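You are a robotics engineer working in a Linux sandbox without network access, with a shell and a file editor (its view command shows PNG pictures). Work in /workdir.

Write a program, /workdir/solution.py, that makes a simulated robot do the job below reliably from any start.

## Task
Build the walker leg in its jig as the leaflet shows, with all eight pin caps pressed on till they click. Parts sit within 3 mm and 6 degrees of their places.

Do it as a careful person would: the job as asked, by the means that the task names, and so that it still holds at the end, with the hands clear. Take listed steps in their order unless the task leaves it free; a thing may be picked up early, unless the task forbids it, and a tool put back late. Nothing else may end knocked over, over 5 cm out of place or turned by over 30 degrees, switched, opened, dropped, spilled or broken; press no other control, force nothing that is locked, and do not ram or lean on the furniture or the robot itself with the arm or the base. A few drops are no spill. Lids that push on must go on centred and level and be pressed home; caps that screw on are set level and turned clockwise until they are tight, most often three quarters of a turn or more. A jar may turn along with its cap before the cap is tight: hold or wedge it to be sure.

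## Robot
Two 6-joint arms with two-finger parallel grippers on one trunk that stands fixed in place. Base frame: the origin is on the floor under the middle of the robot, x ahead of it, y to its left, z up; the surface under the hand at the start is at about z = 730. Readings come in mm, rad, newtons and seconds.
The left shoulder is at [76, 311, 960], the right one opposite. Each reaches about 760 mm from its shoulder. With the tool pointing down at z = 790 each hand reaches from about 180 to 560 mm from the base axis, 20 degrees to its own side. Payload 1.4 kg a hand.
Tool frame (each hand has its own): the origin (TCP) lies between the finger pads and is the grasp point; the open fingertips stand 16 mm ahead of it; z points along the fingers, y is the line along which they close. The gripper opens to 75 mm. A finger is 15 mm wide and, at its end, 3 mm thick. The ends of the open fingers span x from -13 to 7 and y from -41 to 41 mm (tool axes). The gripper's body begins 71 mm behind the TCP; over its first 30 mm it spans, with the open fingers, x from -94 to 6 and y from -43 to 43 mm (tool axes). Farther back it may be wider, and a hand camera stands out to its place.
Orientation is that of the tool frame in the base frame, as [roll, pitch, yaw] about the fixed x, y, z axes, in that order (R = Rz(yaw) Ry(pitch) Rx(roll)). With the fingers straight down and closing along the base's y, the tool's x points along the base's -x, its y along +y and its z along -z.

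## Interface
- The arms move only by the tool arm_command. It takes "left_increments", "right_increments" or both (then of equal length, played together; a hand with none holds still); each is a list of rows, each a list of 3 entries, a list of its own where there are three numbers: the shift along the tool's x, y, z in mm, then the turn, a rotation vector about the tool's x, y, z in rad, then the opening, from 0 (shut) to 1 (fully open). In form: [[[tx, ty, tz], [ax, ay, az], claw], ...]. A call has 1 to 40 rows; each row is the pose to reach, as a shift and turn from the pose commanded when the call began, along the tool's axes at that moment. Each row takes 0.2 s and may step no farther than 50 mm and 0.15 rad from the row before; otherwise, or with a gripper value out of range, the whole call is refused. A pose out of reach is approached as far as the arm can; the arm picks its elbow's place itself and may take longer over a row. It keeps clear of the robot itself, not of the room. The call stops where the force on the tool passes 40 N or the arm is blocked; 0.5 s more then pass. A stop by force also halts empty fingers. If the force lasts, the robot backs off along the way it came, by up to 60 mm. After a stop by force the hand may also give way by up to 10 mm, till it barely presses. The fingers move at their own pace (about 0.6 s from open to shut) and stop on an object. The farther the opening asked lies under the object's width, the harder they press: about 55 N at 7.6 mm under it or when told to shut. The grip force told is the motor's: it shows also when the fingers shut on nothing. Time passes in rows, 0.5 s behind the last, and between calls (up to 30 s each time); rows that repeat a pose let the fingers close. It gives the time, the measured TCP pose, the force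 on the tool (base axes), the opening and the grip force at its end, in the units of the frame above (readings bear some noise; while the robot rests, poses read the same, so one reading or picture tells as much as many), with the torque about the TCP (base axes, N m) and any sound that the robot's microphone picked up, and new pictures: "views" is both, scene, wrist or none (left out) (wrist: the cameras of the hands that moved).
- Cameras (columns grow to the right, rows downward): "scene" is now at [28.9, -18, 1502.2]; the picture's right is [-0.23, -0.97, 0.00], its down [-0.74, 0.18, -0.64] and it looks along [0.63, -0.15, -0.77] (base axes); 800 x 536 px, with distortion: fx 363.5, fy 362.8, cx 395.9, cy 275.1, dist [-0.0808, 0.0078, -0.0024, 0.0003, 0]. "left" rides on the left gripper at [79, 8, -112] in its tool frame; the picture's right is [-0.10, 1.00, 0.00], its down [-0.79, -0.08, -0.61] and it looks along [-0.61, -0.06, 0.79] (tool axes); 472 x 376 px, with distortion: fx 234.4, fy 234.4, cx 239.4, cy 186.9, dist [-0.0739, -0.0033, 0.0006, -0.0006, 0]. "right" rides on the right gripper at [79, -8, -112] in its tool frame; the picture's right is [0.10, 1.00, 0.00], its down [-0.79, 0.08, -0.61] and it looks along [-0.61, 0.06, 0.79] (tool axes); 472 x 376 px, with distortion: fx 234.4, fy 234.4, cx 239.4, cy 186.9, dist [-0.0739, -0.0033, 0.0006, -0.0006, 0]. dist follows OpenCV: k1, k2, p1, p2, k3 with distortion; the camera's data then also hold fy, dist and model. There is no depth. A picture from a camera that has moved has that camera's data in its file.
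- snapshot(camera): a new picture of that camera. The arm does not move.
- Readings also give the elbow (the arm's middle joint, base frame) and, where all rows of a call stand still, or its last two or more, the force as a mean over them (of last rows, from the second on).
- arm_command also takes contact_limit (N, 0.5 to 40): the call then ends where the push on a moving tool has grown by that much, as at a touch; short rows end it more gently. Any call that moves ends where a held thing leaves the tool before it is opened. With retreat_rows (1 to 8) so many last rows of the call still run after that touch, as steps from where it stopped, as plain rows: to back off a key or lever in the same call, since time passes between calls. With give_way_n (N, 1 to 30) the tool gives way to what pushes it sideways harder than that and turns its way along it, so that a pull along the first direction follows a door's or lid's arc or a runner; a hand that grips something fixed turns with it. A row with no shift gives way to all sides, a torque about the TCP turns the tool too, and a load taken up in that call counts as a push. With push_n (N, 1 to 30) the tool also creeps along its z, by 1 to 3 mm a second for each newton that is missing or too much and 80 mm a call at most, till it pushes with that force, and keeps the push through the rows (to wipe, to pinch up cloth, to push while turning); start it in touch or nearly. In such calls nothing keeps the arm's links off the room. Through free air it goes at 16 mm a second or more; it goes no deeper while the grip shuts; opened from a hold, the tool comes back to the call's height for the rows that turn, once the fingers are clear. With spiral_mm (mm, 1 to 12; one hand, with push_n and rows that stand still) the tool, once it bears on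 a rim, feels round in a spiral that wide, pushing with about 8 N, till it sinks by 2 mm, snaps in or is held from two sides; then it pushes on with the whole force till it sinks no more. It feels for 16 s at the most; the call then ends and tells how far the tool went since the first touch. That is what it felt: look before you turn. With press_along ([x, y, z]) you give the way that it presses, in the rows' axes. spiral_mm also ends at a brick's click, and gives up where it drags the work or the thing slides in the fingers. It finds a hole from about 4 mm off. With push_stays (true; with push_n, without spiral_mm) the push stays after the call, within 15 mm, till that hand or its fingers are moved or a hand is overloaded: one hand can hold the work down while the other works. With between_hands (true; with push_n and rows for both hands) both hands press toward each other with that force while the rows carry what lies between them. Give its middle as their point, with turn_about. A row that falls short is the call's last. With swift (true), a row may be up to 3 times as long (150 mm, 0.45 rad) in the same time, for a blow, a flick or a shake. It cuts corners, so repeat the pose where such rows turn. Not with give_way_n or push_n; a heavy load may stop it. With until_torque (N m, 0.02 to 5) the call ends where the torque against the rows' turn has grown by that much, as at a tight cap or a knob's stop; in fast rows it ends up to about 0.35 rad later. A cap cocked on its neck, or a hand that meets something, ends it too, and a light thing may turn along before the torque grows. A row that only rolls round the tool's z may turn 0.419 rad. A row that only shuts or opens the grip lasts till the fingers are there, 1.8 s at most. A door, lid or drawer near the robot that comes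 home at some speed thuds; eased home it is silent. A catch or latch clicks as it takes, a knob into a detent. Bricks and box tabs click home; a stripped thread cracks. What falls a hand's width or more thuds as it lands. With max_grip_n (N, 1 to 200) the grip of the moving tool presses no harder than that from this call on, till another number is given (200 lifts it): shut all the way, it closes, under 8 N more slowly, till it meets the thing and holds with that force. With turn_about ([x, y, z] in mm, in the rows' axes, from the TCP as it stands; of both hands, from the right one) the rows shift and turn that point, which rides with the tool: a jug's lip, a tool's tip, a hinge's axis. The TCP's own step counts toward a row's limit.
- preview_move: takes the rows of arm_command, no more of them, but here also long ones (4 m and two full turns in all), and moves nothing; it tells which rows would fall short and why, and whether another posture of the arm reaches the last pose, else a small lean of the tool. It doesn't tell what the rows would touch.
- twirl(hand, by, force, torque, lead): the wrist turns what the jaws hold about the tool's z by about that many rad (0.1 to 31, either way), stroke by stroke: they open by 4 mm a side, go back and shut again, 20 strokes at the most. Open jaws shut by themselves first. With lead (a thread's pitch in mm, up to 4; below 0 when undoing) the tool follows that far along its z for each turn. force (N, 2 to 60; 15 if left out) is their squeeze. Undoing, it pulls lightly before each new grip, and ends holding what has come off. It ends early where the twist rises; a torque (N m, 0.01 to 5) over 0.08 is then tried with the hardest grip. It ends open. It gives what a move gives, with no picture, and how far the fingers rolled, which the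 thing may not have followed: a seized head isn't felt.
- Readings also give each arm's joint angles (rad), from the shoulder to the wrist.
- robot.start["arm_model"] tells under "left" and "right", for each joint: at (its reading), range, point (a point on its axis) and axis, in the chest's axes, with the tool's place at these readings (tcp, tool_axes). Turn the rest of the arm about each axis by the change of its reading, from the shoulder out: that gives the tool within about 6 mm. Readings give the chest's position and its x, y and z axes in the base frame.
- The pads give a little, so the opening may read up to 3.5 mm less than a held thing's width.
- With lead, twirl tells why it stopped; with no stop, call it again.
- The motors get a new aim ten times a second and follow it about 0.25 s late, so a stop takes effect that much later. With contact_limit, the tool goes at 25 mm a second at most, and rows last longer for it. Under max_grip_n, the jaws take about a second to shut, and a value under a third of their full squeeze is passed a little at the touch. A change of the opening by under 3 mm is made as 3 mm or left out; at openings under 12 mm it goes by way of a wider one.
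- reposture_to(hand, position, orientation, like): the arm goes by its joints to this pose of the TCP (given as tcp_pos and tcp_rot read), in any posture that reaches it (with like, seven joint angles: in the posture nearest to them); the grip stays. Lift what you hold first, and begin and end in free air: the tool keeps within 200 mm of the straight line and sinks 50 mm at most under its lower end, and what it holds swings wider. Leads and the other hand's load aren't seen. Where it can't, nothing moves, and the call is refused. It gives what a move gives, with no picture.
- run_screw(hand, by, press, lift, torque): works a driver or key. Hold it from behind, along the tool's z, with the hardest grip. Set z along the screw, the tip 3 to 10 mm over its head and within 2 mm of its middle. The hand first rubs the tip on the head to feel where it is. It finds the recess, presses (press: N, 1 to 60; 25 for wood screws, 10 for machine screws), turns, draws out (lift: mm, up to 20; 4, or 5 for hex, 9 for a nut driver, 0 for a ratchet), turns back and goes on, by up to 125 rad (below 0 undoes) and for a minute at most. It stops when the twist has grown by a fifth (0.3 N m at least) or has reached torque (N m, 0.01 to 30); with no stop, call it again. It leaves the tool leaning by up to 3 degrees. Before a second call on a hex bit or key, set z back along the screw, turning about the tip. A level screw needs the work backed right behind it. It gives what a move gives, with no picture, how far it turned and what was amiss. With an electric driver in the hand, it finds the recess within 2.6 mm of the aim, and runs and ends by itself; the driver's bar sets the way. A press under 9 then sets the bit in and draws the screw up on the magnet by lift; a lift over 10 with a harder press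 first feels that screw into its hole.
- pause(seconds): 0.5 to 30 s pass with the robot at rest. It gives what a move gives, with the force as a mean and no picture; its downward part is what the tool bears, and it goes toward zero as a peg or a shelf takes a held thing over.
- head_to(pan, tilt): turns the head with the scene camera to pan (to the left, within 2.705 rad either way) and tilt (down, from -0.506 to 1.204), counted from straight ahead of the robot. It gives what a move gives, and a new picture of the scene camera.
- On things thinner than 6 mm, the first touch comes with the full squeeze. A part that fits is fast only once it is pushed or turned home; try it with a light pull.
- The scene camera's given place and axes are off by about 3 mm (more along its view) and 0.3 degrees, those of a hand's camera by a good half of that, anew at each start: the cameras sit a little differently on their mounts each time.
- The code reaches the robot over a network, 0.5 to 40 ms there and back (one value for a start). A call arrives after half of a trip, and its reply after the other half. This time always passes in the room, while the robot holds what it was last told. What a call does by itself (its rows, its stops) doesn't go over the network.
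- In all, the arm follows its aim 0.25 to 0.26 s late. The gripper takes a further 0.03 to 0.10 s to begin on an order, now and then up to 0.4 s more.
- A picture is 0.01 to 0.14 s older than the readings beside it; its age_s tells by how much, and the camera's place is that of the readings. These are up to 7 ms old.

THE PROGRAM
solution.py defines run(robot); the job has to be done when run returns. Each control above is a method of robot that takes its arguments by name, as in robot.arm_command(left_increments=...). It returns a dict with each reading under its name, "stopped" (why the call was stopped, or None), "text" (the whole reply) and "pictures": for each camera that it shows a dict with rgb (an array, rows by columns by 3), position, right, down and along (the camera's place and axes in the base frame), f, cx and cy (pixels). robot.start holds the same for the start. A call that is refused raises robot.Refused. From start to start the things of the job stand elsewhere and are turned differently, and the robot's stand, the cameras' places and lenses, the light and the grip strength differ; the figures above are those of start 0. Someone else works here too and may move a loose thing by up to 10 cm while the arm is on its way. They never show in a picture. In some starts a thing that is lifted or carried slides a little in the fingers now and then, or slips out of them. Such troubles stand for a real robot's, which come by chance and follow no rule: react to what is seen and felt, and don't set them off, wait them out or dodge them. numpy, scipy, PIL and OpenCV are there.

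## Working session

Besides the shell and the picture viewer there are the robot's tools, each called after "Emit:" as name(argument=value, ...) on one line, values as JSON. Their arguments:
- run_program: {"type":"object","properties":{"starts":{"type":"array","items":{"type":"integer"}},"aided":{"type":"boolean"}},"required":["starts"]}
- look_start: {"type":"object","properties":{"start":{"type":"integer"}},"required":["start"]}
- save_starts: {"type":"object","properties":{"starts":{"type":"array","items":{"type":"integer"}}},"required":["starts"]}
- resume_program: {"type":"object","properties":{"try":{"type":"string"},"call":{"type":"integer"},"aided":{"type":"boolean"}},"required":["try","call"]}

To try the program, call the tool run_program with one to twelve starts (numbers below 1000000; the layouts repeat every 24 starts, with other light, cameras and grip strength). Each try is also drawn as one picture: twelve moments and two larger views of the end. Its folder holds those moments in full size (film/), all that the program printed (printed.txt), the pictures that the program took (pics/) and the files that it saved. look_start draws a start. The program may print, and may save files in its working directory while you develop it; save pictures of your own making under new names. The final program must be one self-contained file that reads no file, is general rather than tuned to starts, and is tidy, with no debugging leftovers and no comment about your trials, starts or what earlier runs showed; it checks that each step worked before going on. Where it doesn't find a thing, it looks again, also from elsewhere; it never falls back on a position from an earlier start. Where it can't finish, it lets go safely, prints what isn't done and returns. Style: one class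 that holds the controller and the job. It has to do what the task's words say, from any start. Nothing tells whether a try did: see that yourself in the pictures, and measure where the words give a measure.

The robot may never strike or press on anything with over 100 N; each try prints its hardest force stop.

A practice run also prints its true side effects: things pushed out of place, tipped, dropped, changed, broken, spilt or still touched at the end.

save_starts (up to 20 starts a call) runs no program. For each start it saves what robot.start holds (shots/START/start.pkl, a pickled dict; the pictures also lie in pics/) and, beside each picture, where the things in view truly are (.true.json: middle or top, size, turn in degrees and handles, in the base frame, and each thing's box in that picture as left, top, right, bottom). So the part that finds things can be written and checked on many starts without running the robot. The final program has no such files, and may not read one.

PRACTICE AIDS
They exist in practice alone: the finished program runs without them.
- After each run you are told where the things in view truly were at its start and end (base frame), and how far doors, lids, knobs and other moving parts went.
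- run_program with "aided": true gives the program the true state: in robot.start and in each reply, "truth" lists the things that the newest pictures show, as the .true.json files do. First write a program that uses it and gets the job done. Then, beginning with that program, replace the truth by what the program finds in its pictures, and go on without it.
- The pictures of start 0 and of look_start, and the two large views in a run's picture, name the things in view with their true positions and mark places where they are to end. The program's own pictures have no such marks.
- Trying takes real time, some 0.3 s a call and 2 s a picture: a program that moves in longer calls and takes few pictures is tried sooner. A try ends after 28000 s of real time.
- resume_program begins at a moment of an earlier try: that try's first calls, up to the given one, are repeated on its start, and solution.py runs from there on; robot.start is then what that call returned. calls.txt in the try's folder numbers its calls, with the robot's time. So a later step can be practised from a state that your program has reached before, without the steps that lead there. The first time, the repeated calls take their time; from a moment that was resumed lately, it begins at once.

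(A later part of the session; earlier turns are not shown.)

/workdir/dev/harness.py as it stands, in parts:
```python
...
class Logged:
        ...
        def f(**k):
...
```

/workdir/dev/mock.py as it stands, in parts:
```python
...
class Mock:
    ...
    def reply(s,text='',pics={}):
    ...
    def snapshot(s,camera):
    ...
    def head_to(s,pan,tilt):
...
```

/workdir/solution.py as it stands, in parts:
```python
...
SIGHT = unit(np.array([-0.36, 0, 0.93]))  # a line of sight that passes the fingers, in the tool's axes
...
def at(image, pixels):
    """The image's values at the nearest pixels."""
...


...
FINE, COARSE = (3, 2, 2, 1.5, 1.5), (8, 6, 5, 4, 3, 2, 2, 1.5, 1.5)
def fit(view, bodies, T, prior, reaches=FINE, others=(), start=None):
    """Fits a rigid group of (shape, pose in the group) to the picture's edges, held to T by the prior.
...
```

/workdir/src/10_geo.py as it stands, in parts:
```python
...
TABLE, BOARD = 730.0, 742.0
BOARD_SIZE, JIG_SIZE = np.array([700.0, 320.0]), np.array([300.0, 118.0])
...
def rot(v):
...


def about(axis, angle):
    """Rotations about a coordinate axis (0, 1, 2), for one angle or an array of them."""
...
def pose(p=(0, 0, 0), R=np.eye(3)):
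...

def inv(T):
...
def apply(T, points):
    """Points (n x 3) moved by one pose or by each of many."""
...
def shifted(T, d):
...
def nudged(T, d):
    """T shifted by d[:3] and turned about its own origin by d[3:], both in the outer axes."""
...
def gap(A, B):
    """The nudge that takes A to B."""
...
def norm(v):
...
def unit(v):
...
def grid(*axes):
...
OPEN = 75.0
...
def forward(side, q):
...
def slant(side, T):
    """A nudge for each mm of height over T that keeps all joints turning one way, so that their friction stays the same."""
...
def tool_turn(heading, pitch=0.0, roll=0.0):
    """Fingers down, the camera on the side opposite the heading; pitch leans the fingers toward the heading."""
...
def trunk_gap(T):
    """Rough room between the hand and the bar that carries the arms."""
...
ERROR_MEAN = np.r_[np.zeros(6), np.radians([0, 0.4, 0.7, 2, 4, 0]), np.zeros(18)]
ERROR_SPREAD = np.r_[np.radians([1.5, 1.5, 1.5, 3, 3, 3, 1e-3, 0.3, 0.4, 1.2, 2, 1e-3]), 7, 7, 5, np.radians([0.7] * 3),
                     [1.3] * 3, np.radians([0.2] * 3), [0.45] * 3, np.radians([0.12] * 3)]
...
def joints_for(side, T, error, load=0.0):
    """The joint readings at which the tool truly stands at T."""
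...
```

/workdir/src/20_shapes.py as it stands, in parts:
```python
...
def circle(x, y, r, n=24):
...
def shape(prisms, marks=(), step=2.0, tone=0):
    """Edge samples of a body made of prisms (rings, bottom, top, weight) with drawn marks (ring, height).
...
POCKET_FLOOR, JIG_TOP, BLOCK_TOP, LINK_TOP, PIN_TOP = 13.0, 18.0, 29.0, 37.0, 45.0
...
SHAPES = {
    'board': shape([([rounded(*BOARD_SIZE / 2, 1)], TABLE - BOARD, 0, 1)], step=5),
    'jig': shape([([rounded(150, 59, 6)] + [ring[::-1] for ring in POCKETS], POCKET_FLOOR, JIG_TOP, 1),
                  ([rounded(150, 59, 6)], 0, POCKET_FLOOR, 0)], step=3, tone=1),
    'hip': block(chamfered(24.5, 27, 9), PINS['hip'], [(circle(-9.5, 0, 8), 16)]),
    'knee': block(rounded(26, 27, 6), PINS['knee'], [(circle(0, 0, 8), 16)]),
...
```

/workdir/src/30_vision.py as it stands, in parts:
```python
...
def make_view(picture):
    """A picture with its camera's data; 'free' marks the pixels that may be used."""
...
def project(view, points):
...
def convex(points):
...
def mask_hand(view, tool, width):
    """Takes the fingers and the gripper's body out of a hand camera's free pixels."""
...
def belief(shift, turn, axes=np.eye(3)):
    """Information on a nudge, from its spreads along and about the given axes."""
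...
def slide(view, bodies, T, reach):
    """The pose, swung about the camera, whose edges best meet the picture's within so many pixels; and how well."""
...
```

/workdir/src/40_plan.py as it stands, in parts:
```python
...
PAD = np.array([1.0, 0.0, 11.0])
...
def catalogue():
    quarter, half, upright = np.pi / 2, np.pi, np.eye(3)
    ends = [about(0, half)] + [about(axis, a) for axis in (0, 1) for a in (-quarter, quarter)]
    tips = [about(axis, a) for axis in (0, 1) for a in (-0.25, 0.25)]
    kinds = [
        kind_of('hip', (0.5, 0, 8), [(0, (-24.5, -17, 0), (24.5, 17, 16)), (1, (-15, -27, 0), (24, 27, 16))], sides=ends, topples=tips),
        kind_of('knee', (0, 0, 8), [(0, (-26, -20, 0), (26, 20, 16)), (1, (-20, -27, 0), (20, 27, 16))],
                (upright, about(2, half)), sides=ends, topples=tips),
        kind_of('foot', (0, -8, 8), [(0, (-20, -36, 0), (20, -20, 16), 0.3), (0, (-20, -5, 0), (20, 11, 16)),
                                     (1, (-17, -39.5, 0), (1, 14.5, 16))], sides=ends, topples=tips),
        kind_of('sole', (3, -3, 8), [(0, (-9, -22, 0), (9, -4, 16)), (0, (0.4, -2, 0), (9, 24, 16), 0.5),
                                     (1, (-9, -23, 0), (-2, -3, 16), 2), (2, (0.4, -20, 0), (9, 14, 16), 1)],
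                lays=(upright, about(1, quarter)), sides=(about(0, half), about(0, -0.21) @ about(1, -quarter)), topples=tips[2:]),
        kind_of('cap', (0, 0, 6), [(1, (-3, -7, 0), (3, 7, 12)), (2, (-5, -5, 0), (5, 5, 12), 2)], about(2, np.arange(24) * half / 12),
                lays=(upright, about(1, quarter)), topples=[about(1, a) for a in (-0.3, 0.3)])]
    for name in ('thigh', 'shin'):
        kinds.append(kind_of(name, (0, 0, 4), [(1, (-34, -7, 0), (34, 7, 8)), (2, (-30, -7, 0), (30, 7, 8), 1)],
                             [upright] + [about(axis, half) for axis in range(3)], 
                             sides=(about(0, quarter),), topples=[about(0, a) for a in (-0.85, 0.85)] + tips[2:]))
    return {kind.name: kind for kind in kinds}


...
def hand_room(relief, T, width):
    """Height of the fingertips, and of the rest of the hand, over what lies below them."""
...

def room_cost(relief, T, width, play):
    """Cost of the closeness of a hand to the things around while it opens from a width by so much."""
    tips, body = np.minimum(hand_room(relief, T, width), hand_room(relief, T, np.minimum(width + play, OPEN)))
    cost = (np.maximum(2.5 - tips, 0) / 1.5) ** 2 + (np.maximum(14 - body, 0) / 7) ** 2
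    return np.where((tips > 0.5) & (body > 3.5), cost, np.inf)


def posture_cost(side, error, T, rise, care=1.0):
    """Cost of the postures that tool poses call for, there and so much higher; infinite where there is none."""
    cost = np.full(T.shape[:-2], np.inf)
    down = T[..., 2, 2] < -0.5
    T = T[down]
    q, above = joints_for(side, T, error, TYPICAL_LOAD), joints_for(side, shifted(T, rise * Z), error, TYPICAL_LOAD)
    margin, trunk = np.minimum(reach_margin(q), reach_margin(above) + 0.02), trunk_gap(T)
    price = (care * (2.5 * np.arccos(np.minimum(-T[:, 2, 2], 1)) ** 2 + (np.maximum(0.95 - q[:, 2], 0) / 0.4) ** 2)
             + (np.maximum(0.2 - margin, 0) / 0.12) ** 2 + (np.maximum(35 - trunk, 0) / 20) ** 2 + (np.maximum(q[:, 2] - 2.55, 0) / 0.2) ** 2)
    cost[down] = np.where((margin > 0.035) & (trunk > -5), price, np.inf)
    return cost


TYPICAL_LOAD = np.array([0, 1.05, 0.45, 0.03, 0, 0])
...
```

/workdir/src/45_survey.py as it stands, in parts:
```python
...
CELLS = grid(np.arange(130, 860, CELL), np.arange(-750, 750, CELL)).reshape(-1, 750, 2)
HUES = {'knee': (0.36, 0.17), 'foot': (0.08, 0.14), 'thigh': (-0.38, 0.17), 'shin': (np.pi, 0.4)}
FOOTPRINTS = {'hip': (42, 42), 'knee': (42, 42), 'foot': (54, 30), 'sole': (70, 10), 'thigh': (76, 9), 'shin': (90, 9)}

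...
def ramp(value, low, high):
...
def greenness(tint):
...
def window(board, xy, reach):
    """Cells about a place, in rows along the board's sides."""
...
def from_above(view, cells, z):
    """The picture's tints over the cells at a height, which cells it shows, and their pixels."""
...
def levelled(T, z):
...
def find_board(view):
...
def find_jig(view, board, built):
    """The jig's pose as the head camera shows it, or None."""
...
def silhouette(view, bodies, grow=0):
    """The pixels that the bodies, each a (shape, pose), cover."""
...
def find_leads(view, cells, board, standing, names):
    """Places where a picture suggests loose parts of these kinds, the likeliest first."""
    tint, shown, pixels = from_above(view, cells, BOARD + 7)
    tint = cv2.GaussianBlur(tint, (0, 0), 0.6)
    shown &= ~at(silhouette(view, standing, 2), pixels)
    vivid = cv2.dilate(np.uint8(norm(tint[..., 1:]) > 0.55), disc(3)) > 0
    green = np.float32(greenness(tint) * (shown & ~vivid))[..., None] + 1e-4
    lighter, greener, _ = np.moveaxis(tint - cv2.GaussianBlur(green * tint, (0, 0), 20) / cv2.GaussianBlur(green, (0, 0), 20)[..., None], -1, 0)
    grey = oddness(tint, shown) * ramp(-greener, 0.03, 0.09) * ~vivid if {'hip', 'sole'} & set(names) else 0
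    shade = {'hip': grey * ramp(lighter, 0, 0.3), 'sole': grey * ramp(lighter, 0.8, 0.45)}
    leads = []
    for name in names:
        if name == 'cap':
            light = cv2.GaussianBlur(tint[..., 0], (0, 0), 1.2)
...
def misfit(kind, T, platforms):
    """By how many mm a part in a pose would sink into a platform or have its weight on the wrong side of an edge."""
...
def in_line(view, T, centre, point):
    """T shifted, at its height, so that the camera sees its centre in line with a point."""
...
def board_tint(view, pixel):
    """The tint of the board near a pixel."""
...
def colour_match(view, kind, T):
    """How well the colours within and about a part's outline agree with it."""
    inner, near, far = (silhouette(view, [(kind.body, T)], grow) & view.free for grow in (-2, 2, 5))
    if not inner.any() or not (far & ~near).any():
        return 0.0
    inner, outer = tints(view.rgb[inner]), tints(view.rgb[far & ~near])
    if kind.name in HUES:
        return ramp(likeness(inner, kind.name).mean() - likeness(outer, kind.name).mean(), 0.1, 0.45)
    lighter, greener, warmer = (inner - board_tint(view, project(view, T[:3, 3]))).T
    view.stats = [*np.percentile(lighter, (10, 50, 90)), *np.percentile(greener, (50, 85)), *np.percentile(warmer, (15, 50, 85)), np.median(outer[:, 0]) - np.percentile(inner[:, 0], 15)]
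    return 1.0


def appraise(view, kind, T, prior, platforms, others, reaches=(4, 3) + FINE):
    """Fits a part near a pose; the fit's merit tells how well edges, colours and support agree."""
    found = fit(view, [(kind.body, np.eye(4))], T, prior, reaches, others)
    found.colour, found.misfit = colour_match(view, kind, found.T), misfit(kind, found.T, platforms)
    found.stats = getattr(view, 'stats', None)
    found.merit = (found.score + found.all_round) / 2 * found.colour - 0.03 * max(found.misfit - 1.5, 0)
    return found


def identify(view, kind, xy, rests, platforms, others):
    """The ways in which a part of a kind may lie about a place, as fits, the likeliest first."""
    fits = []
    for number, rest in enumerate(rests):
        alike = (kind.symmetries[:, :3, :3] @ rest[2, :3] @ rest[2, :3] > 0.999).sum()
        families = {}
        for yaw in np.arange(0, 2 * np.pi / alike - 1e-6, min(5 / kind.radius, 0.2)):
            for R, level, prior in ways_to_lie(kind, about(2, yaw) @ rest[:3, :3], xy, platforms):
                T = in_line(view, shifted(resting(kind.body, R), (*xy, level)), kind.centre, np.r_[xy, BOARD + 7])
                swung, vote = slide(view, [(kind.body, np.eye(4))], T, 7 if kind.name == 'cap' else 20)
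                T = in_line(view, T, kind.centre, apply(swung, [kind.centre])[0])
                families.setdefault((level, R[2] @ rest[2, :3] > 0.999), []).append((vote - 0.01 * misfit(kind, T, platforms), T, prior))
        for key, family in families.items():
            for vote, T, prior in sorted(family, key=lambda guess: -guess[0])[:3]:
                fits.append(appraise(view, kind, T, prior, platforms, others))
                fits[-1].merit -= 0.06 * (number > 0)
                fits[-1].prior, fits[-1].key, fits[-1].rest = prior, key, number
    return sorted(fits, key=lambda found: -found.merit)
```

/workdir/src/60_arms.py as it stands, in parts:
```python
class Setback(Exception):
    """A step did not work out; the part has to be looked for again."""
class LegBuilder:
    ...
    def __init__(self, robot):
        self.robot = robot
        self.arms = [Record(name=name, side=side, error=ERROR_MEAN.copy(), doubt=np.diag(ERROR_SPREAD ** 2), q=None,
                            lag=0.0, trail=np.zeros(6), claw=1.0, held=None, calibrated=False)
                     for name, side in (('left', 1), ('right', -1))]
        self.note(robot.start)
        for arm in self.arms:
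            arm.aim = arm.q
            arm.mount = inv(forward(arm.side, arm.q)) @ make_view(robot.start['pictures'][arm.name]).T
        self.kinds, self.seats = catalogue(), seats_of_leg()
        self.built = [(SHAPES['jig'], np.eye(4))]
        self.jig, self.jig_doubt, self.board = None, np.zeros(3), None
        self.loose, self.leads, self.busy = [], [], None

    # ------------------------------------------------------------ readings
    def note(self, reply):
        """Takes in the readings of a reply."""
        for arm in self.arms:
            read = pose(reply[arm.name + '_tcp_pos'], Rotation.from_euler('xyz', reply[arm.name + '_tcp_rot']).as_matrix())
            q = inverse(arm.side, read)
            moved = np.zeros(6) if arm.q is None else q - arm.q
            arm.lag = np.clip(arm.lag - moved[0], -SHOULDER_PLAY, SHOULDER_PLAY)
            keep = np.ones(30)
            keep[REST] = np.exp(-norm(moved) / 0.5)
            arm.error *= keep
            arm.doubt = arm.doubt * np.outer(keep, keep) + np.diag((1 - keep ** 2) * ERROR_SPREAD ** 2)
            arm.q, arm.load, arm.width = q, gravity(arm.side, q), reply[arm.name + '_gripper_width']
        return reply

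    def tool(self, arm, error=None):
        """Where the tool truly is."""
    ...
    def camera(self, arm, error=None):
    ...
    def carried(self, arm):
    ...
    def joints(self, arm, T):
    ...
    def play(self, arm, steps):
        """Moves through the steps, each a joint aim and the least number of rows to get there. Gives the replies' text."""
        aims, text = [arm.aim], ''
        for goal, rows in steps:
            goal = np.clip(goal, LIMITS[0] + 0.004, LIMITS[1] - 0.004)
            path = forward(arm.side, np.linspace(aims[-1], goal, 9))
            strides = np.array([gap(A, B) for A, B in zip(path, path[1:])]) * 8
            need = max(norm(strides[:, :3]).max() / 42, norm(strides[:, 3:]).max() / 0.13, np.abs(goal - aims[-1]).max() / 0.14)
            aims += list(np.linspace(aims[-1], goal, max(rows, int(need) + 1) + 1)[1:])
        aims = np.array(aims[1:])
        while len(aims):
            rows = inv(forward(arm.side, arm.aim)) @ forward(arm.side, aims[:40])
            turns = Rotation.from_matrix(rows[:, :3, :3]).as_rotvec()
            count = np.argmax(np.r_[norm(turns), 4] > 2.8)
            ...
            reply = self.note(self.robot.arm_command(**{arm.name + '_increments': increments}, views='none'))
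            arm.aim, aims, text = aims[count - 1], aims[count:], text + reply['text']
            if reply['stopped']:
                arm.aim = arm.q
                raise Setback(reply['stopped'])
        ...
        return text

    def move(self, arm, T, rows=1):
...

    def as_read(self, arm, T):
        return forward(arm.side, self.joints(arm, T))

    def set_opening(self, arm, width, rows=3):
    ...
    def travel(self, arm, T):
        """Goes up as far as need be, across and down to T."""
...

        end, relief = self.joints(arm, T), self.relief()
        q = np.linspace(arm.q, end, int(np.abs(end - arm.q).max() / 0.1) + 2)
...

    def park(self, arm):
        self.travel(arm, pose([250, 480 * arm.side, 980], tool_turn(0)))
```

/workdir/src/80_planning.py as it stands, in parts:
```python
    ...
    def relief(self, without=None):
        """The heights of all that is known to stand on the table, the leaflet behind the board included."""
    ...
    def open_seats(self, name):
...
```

```bash
cd /workdir && cp -r src src_old_ctx4 && python3 - <<'E'
import re
p='src/45_survey.py'; s=open(p).read()
old=s[s.index("    lighter, greener, warmer = (inner - board_tint"):s.index("def appraise")]
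new='''    lighter, greener, warmer = (inner - board_tint(view, project(view, T[:3, 3]))).T
    if kind.name == 'hip':
        return ramp(np.median(lighter), 0.25, 0.52)
    if kind.name == 'cap':
        return ramp(np.median(lighter), 0.45, 0.18) * ramp(np.median(outer[:, 0]) - np.percentile(inner[:, 0], 15), 0.05, 0.25)
    return (ramp(np.percentile(lighter, 90), 0.9, 0.62) * ramp(np.percentile(greener, 85), -0.03, -0.08)
            * ramp(np.percentile(np.abs(warmer), 70), 0.17, 0.08))


'''
s=s.replace(old,new).replace("    found.stats = getattr(view, 'stats', None)\n","")
s=s.replace('''                fits[-1].prior, fits[-1].key, fits[-1].rest = prior, key, number
''','')
s=s.replace('''        for key, family in families.items():
            for vote, T, prior in''','''        for family in families.values():
            for _, T, prior in''')
s=s.replace('''    found.colour, found.misfit = colour_match(view, kind, found.T), misfit(kind, found.T, platforms)
    found.merit = (found.score + found.all_round) / 2 * found.colour - 0.03 * max(found.misfit - 1.5, 0)
    return found
''','''    merit = (found.score + found.all_round) / 2 * colour_match(view, kind, found.T) - 0.03 * max(misfit(kind, found.T, platforms) - 1.5, 0)
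    return Record(kind=kind, name=kind.name, T=found.T, xy=apply(found.T, [kind.centre])[0, :2], merit=merit)


def refind(view, thing, spread, others):
    """Fits a part that was seen before and may seem to lie off by about so many mm."""
    kind, cap = thing.kind, thing.name == 'cap'
    prior = belief((spread, spread, 1 if cap else 1.6), (0.012, 0.012, 0.02 * spread))
    swung = slide(view, [(kind.body, np.eye(4))], thing.T, int(3 * spread))[0]
    starts = thing.T, in_line(view, thing.T, kind.centre, apply(swung, [kind.centre])[0])
    return max((appraise(view, kind, T, prior, (), others) for T in starts), key=lambda found: found.merit)


def overlap(a, b):
    """Whether two finds claim the same place."""
    return any(cv2.pointPolygonTest(convex(apply(one.T, one.kind.body.hull)[:, :2]), tuple(other.xy), True) > -3 for one, other in ((a, b), (b, a)))
''')
s=s.replace('''FOOTPRINTS =''','''CREDIBLE = {'hip': 0.52, 'knee': 0.52, 'foot': 0.5, 'sole': 0.36, 'thigh': 0.38, 'shin': 0.38, 'cap': 0.38}
FOOTPRINTS =''')
s=s.replace('''    shown &= ~at(silhouette(view, standing, 2), pixels)
''','''    shown &= ~at(silhouette(view, standing, 2), pixels)
''')
open(p,'w').write(s)

p='src/40_plan.py'; s=open(p).read()
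s=s.replace("[(1, (-3, -7, 0), (3, 7, 12)),","[(1, (-3, -7, 1.5), (3, 7, 12)),")
s=s.replace("for axis in range(3)], \n","for axis in range(3)],\n")
s=s.replace('''def room_cost(relief, T, width, play):
    """Cost of the closeness of a hand to the things around while it opens from a width by so much."""
    tips, body = np.minimum(hand_room(relief, T, width), hand_room(relief, T, np.minimum(width + play, OPEN)))
''','''def room_cost(relief, T, width, play, slack=0.0):
    """Cost of the closeness of a hand to the things around while it opens from a width by so much."""
    tips, body = np.minimum(hand_room(relief, T, width), hand_room(relief, T, np.minimum(width + play, OPEN))) + slack
''')
s=s.replace("(np.maximum(0.95 - q[:, 2], 0) / 0.4) ** 2)","(np.maximum(1.1 - q[:, 2], 0) / 0.5) ** 2)")
open(p,'w').write(s)
E
cat > src/55_entry.py <<'E'


# ---------------------------------------------------------------- how each part goes into its seat

SOLE_PROUD = 10.0  # the fingers let go of the sole this far over its seat, for the foot is in their way


def corner(x, y, toward=None, lean=None):
    """A way in for a part without a lead-in.

    The part comes tilted by lean about its lowest corner and off toward the middle of its pocket;
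    it is then slid toward the pocket's corner and set level.
    """
    toward = unit(np.sign([x, y, 0.0]) if toward is None else np.array(toward))
    return Record(low=np.array([x, y, 0.0]), toward=toward, lean=0.085 * np.cross(Z, toward) if lean is None else np.array(lean))


STRAIGHT = Record(low=np.zeros(3), toward=np.zeros(3), lean=np.zeros(3))

# depth: how far the part sinks from the first touch; home: how far over its seat it is surely in; push: in newtons.
ENTRIES = {
    'hip': Record(depth=5, home=3.2, push=7, ways=[corner(x, y * side) for x, y in ((-20, 22.5), (24, 26.5)) for side in (-1, 1)]),
    'knee': Record(depth=5, home=3.2, push=7, ways=[corner(x, y) for x in (-24, 24) for y in (-25, 25)]),
    'foot': Record(depth=5, home=3.2, push=7, ways=[corner(-19, -38.5), corner(-19, 13.5)]),
    'sole': Record(depth=16, home=13, push=5, ways=[corner(-9, -3, (-0.8, 1, 0), (-0.1, 0, 0)), corner(-9, -23, (-0.8, -1, 0), (0.1, 0, 0))]),
    'thigh': Record(depth=15, home=5, push=5, ways=[STRAIGHT]),
    'shin': Record(depth=15, home=5, push=5, ways=[STRAIGHT]),
    'cap': Record(depth=7, home=3.5, push=5, ways=[STRAIGHT]),
}
CLICK_FORCES = (23, 32)


def first_touch(seat, depth, way):
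    """The pose in which a part first meets its seat."""
    T = shifted(seat, depth * Z)
    low = apply(T, [way.low])[0]
    return pose(low - 3.2 * seat[:3, :3] @ way.toward, rot(seat[:3, :3] @ way.lean)) @ pose(-low) @ T
E
python3 - <<'E'
p='/workdir/src/60_arms.py'; s=open(p).read()
s=s.replace('''claw=1.0, held=None, calibrated=False)''','''claw=1.0, held=None, calibrated=False, parked=False)''')
s=s.replace('''        self.note(robot.start)
''','''        self.heard = ''
        self.note(robot.start)
''')
s=s.replace('''        self.jig, self.jig_doubt, self.board = None, np.zeros(3), None
        self.loose, self.leads, self.busy = [], [], None
''','''        self.jig, self.jig_doubt = None, np.zeros(3)
        self.board = self.rough_board = None
        self.bare = np.zeros(CELLS.shape[:2], bool)  # where the board was seen to be empty
        self.loose, self.leads = [], []  # parts that were made out, and places where there may be one
        self.shunned, self.regrasps = [], 0  # tool poses at which a step failed; parts laid down since a seat was filled
        self.busy = None
''')
s=s.replace('''        return reply

    def tool(''','''        self.heard += str(reply.get('heard') or '')
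        return reply

    def tool(''')
s=s.replace('''each a joint aim and the least number of rows to get there. Gives the replies' text."""
        aims, text = [arm.aim], \'\'
''','''each a joint aim and the least number of rows to get there."""
        aims, arm.parked = [arm.aim], False
''')
s=s.replace('''            arm.aim, aims, text = aims[count - 1], aims[count:], text + reply['text']
''','''            arm.aim, aims = aims[count - 1], aims[count:]
''')
s=s.replace('''                arm.aim = arm.q
                return text
        return text
''','''                self.log('OUT OF REACH ' + reply['text'][-300:].replace('\\n', ' | '))
                arm.aim = arm.q
                return
''')
s=s.replace("end, relief = self.joints(arm, T), self.relief()","end, relief = self.joints(arm, T), self.relief(floor=BOARD + 24)")
s=s.replace('''        self.travel(arm, pose([250, 480 * arm.side, 980], tool_turn(0)))
''','''        if not arm.parked:
            self.travel(arm, pose([250, 480 * arm.side, 980], tool_turn(0)))
            arm.parked = True
''')
s=s.replace('''    def as_read(self, arm, T):
        return forward(arm.side, self.joints(arm, T))
''','''    def hover(self, arm, T, height):
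        """Travels to a height over T from which the tool can be lowered."""
        self.travel(arm, nudged(T, height * slant(arm.side, self.as_read(arm, T))))

    def lift(self, arm, height, rows=4):
        """Goes straight up, or as nearly so as the arm reaches."""
        tool = self.tool(arm)
        self.move(arm, shifted(tool, height * unit(Z - tool[2, 1] * tool[:3, 1] * (arm.held is None))), rows)

    def as_read(self, arm, T):
        return forward(arm.side, self.joints(arm, T))
''')
open(p,'w').write(s)
E
cat > src/70_seeing.py <<'E'

    # ------------------------------------------------------------ seeing the jig

    def look(self, arm):
        view = make_view(self.robot.snapshot(camera=arm.name)['pictures'][arm.name])
        view.T = self.camera(arm)
        mask_hand(view, self.tool(arm), arm.width)
        return view

    def standing(self):
        return [(body, self.jig @ T) for body, T in self.built]

    def survey(self):
        """Parks the arms and finds the board, the jig and leads to the loose parts with the head camera."""
        for arm in self.arms:
            self.park(arm)
        for pan, tilt in ((0.0, 1.05), (0.25, 0.95), (-0.25, 1.15)):
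            view = make_view(self.robot.head_to(pan=pan, tilt=tilt)['pictures']['scene'])
            board = find_board(view)
            jig = None if board is None else find_jig(view, board, self.built)
            if jig is not None:
                break
        else:
            raise Setback('the jig was not found')
        if self.jig is None:
            self.jig, self.board, self.rough_board = jig, board, board
        elif norm(gap(self.jig, jig) * [1, 1, 1, 150, 150, 150]) > 8:
            self.log('JIG MOVED', gap(self.jig, jig))
            self.jig, self.jig_doubt = jig, np.array([25, 25, 4e-4])
        self.note_bare(view)
        self.leads = find_leads(view, window(board, board[:2, 3], BOARD_SIZE / 2 + 130), board, self.standing(), self.wanted())
        self.leads = [lead for lead in self.leads if not self.explained(lead, self.loose)]
        self.log('survey ' + ' '.join('%s%s%.2f' % (lead.name, lead.xy.round(), lead.score) for lead in self.leads if lead.score > 0.3))

    def sight_jig(self, arm, view, search=False):
        """Finds the jig in a hand camera's picture; learns the arm's errors from it, and how the jig has shifted."""
        others = [(arm.held.kind.body, self.carried(arm))] if arm.held else []
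        if search:
            starts = [slide(view, self.built, self.jig @ pose(R=about(2, a)), 40)[0] for a in np.radians([-6, -3, 0, 3, 6])]
            found = max((fit(view, self.built, T, belief(15, 0.1), (9, 9) + COARSE, others) for T in starts + [self.jig]), key=lambda f: f.score)
        else:
            found = fit(view, self.built, self.jig, belief(3, 0.015), (5, 4) + FINE, others)
        view.jig = 'jig %.2f n%d' % (found.score, found.count)  # DEBUG
        if found.score < 0.3 or found.count < 40:
            return False
        seen = inv(view.T) @ found.T

        def jig(state):
            return nudged(self.jig, np.r_[state[30:32], 0, 0, 0, state[32]])

        def miss(state):
            return gap(jig(state), self.camera(arm, state[:30]) @ seen)

        state = before = np.r_[arm.error, 0, 0, 0]
        doubt = np.diag(np.r_[np.zeros(30), self.jig_doubt])
        doubt[:30, :30] = arm.doubt
        for _ in range(3):
            r = miss(state)
            J = np.array([(miss(state + d) - r) / 1e-5 for d in 1e-5 * np.eye(33)]).T
            S = J @ doubt @ J.T + np.linalg.inv(found.info) * 1.5
            gain = doubt @ J.T @ np.linalg.inv(S)
            r = r + J @ (before - state)
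            state = before - gain @ r
        view.jig += ' chi%.0f' % (r @ np.linalg.solve(S, r))  # DEBUG
        if r @ np.linalg.solve(S, r) > 40:
            return False
        doubt -= gain @ S @ gain.T
        arm.error, arm.doubt, self.jig, self.jig_doubt = state[:30], doubt[:30, :30], jig(state), np.diag(doubt)[30:]
        view.T = self.camera(arm)
        return True

    def regain_jig(self, arm):
        """Looks for the jig where it may have been pushed to: from above it, and then with the head."""
        for _ in range(2):
            self.jig_doubt = self.jig_doubt + [100, 100, 2e-3]
            T, cost = self.vantages(arm, apply(self.jig, [(0, 0, 15)])[0], 280)
            self.travel(arm, T[cost.argmin()])
            view = self.look(arm)
            if self.sight_jig(arm, view, search=True):
                self.log('regained ' + view.jig)
                return
            self.survey()
        raise Setback('the jig is lost')

    def vantages(self, arm, target, far):
        """Tool poses from which the hand's camera has a point in clear view from so far or farther, and a cost for each."""
        *turns, extra = grid(np.arange(24) * np.pi / 12, np.linspace(-0.4, 0.8, 7), (-0.4, -0.2, 0, 0.2, 0.4), (0, 45, 100)).T
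        R = tool_turn(*turns)
        T = pose(target - R @ arm.mount[:3, 3] - (far + extra)[:, None] * (R @ SIGHT), R)
        cost = posture_cost(arm.side, arm.error, T, 0, 0.3) + ((np.arccos(-R[:, 2] @ SIGHT) - 0.45) / 0.35) ** 2
        cost += np.maximum(40 - trunk_gap(T), 0) / 10 + extra / 25
        return T, np.where(np.min(hand_room(self.relief(floor=BOARD + 20), T, OPEN), 0) > 22, cost, np.inf)

    def use(self, arm):
        """Makes an arm the one that works: the other goes out of the way, and its own errors are learnt."""
        if self.busy not in (None, arm):
            self.park(self.busy)
        self.busy = arm
        if not arm.calibrated:
            self.calibrate(arm)

    def calibrate(self, arm):
        """Looks at the jig from far, then in postures that differ as much as may be."""
        centre, arm.claw, sightings = apply(self.jig, [(0, 0, 15)])[0], 1.0, 0
        T, cost = self.vantages(arm, centre, 310)
        poses = [T[cost.argmin()]]
        T, cost = self.vantages(arm, centre, 235)
        T = T[cost < cost.min() + 2.2]
        q = joints_for(arm.side, T, arm.error, TYPICAL_LOAD) * [1, 1, 1, 1, 1.3, 0.45]
        chosen = [norm(q - q.mean(0)).argmin()]
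        for _ in range(6):
            chosen.append(norm(q[:, None] - q[chosen]).min(1).argmax())
        for T in poses + [T[i] for i in chosen[:1] + sorted(chosen[1:], key=lambda i: q[i, 5])]:
            self.travel(arm, T)
            view = self.look(arm)
            sightings += self.sight_jig(arm, view, search=True)
            self.note_bare(view)
            self.log('cal %s %d %s' % (arm.name, sightings, view.jig))
        arm.calibrated = sightings > 3
        if not arm.calibrated:
            arm.error, arm.doubt = ERROR_MEAN.copy(), np.diag(ERROR_SPREAD ** 2)
            self.survey()
            raise Setback('the jig was not seen')

    def check_grip(self, arm, view):
        """Finds how the part sits in the fingers, also if it has slid."""
        tool, held = self.tool(arm), arm.held
        body, T = [(held.kind.body, np.eye(4))], tool @ held.grip
        found = fit(view, body, T, belief((1, 2, 1), (0.01, 0.02, 0.02), tool[:3, :3]), (5, 4) + FINE, self.standing())
        if found.score < 0.85 * held.score:
            prior = belief((5, 2, 4), (0.02, 0.2, 0.02), tool[:3, :3])
            starts = [T] + [tool @ pose(PAD, about(1, a)) @ pose(-PAD) @ held.grip for a in (-0.15, 0.15)]
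            starts += [tool @ pose(d) @ held.grip for d in (-5 * X, 5 * X, 5 * Z)]
            slid = max((fit(view, body, T, prior, COARSE, self.standing(), start) for start in starts), key=lambda f: f.score)
            self.log('  slid? %.2f -> %.2f' % (found.score, slid.score), gap(held.grip, inv(tool) @ slid.T))
            found = slid if slid.score > found.score + 0.06 else found
        held.grip, held.score = inv(tool) @ found.T, max(found.score, 0.65)
        return found.score

    # ------------------------------------------------------------ finding parts

    def wanted(self):
        return [name for name in self.kinds if self.open_seats(name)]

    def note_bare(self, view):
        tint, shown, _ = from_above(view, CELLS, BOARD)
        self.bare[shown] = cv2.blur(np.float32(greenness(tint)), (3, 3))[shown] > 0.4

    def explained(self, lead, things):
        return any(thing.name == lead.name and norm(thing.xy - lead.xy) < 10 + 0.3 * thing.kind.radius for thing in things)

    def inspect(self, target, unlike=None):
        """Looks closely at a place, if need be unlike an earlier view, and takes stock there."""
        options = []
        for arm in self.arms:
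            T, cost = self.vantages(arm, np.r_[target.xy, BOARD + 5], 205)
            cost += 0.4 * np.abs(joints_for(arm.side, T, arm.error, TYPICAL_LOAD) - arm.q).max(1) * (arm is self.busy)
            cost += 1.5 * (arm is not self.busy) - arm.side * np.clip(target.xy[1] / 60, -2, 2)
            if unlike is not None:
                cost += 4 * np.exp(-norm(T[:, :3, :3] @ SIGHT - unlike.T[:3, :3] @ arm.mount[:3, :3].T @ SIGHT) ** 2 / 0.25)
            options.append((cost.min(), arm, T[cost.argmin()]))
        cost, arm, T = min(options, key=lambda option: option[0])
        self.leads = [lead for lead in self.leads if lead is not target]
        if cost == np.inf:
            self.loose = [thing for thing in self.loose if thing is not target]
            return None
        self.use(arm)
        arm.claw = 1.0
        self.travel(arm, T)
        view = self.look(arm)
        self.sight_jig(arm, view)
        self.take_stock(view, target)
        return view

    def take_stock(self, view, target):
        """Makes out the parts about a target, and forgets what the picture does not bear out."""
        standing = self.standing()
        found = fit(view, [(SHAPES['board'], np.eye(4))], self.rough_board, belief((5, 5, 1), (0.002, 0.002, 0.008)), COARSE, standing)
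        self.board = levelled(found.T, BOARD) if found.score > 0.3 else self.rough_board
        platforms = [(self.board, BOARD_SIZE, BOARD, TABLE), (self.jig, JIG_SIZE, BOARD + JIG_TOP, BOARD)]
        self.note_bare(view)

        def in_view(item):
            ring = np.c_[circle(*item.xy, 0.7 * self.kinds[item.name].radius + 6, 8), np.full(8, BOARD + 7)]
            return norm(item.xy - target.xy) < 110 and at(view.free, project(view, ring)).all()

        finds = [refind(view, thing, 4, standing) for thing in self.loose if in_view(thing) and thing is not target]
        finds = [thing for thing in finds if thing.merit > CREDIBLE[thing.name] + 0.1]
        leads = find_leads(view, window(self.board, target.xy, 190), self.board, standing, self.wanted())
        leads = [lead for lead in leads if lead.score > 0.25 and norm(lead.xy - target.xy) < 110 and not self.explained(lead, finds)]
        if not any(lead.name == target.name and norm(lead.xy - target.xy) < 8 for lead in leads):
            leads.append(target)
        for lead in leads:
            kind = self.kinds[lead.name]
            usual = lead.name in ('hip', 'knee', 'foot') and lead.name not in self.dropped
            finds += identify(view, kind, lead.xy, kind.rests[:1] if usual else kind.rests, platforms, standing)[:1]
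        self.log('stock %s %s %s: ' % (target.name, target.xy.round(), view.jig) + ' '.join('%s%s%.2f/%d' % (t.name, t.xy.round(), t.merit, np.degrees(np.arccos(min(t.T[2, 2], 1)))) for t in finds if t.merit > 0.3))
        for thing in finds:
            thing.fresh = norm(thing.xy - target.xy) < 50
        finds = [thing for thing in finds if thing.merit > CREDIBLE[thing.name]]
        finds += [thing for thing in self.loose if not in_view(thing) and thing is not target]
        self.loose = []
        for thing in sorted(finds, key=lambda thing: {'cap': 0.45, 'sole': 0.2}.get(thing.name, 0) - thing.merit):
            if not any(overlap(thing, other) for other in self.loose):
                self.loose.append(thing)
        self.leads = [lead for lead in self.leads if not self.explained(lead, self.loose) and not (in_view(lead) and norm(lead.xy - target.xy) < 60)]
        self.log('', None, view, None, 'stock')

    def promise(self, item):
        """How likely a thing or a lead is to yield the wanted part with little trouble."""
        worth = item.merit + 0.15 * item.fresh if hasattr(item, 'merit') else 0.65 * min(item.score, 1)
        failures = sum(norm(T[:2, 3] - item.xy) < 30 for T in self.shunned)
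        return worth - 0.1 * failures + (0.08 * np.tanh(self.busy.side * item.xy[1] / 80) if self.busy else 0)

    def find(self, name):
        """A loose part of a kind, just seen from close by."""
        for thing in self.loose:
            thing.fresh = False
        for search in (self.survey, self.sweep, None):
            view, looks = None, 0
            while options := [item for item in self.loose + self.leads if item.name == name]:
                best = max(options, key=self.promise)
                if getattr(best, 'fresh', False) and (best.merit > CREDIBLE[name] + 0.1 or looks > 1):
                    return best
                if search is self.survey and self.promise(best) < 0.25:
                    break
                view, looks = self.inspect(best, view if getattr(best, 'fresh', False) else None), looks + 1
            if search:
                search(*[name][:search == self.sweep])
        raise Setback('no %s was found' % name)

    def sweep(self, name):
        """Leads all over the board and about it."""
        places = apply(self.board, grid(np.linspace(-360, 360, 7), (-150, 0, 150), [0]))
        self.leads += [Record(name=name, xy=p[:2], score=0.2) for p in places]
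E
```

```text
(no output)
```

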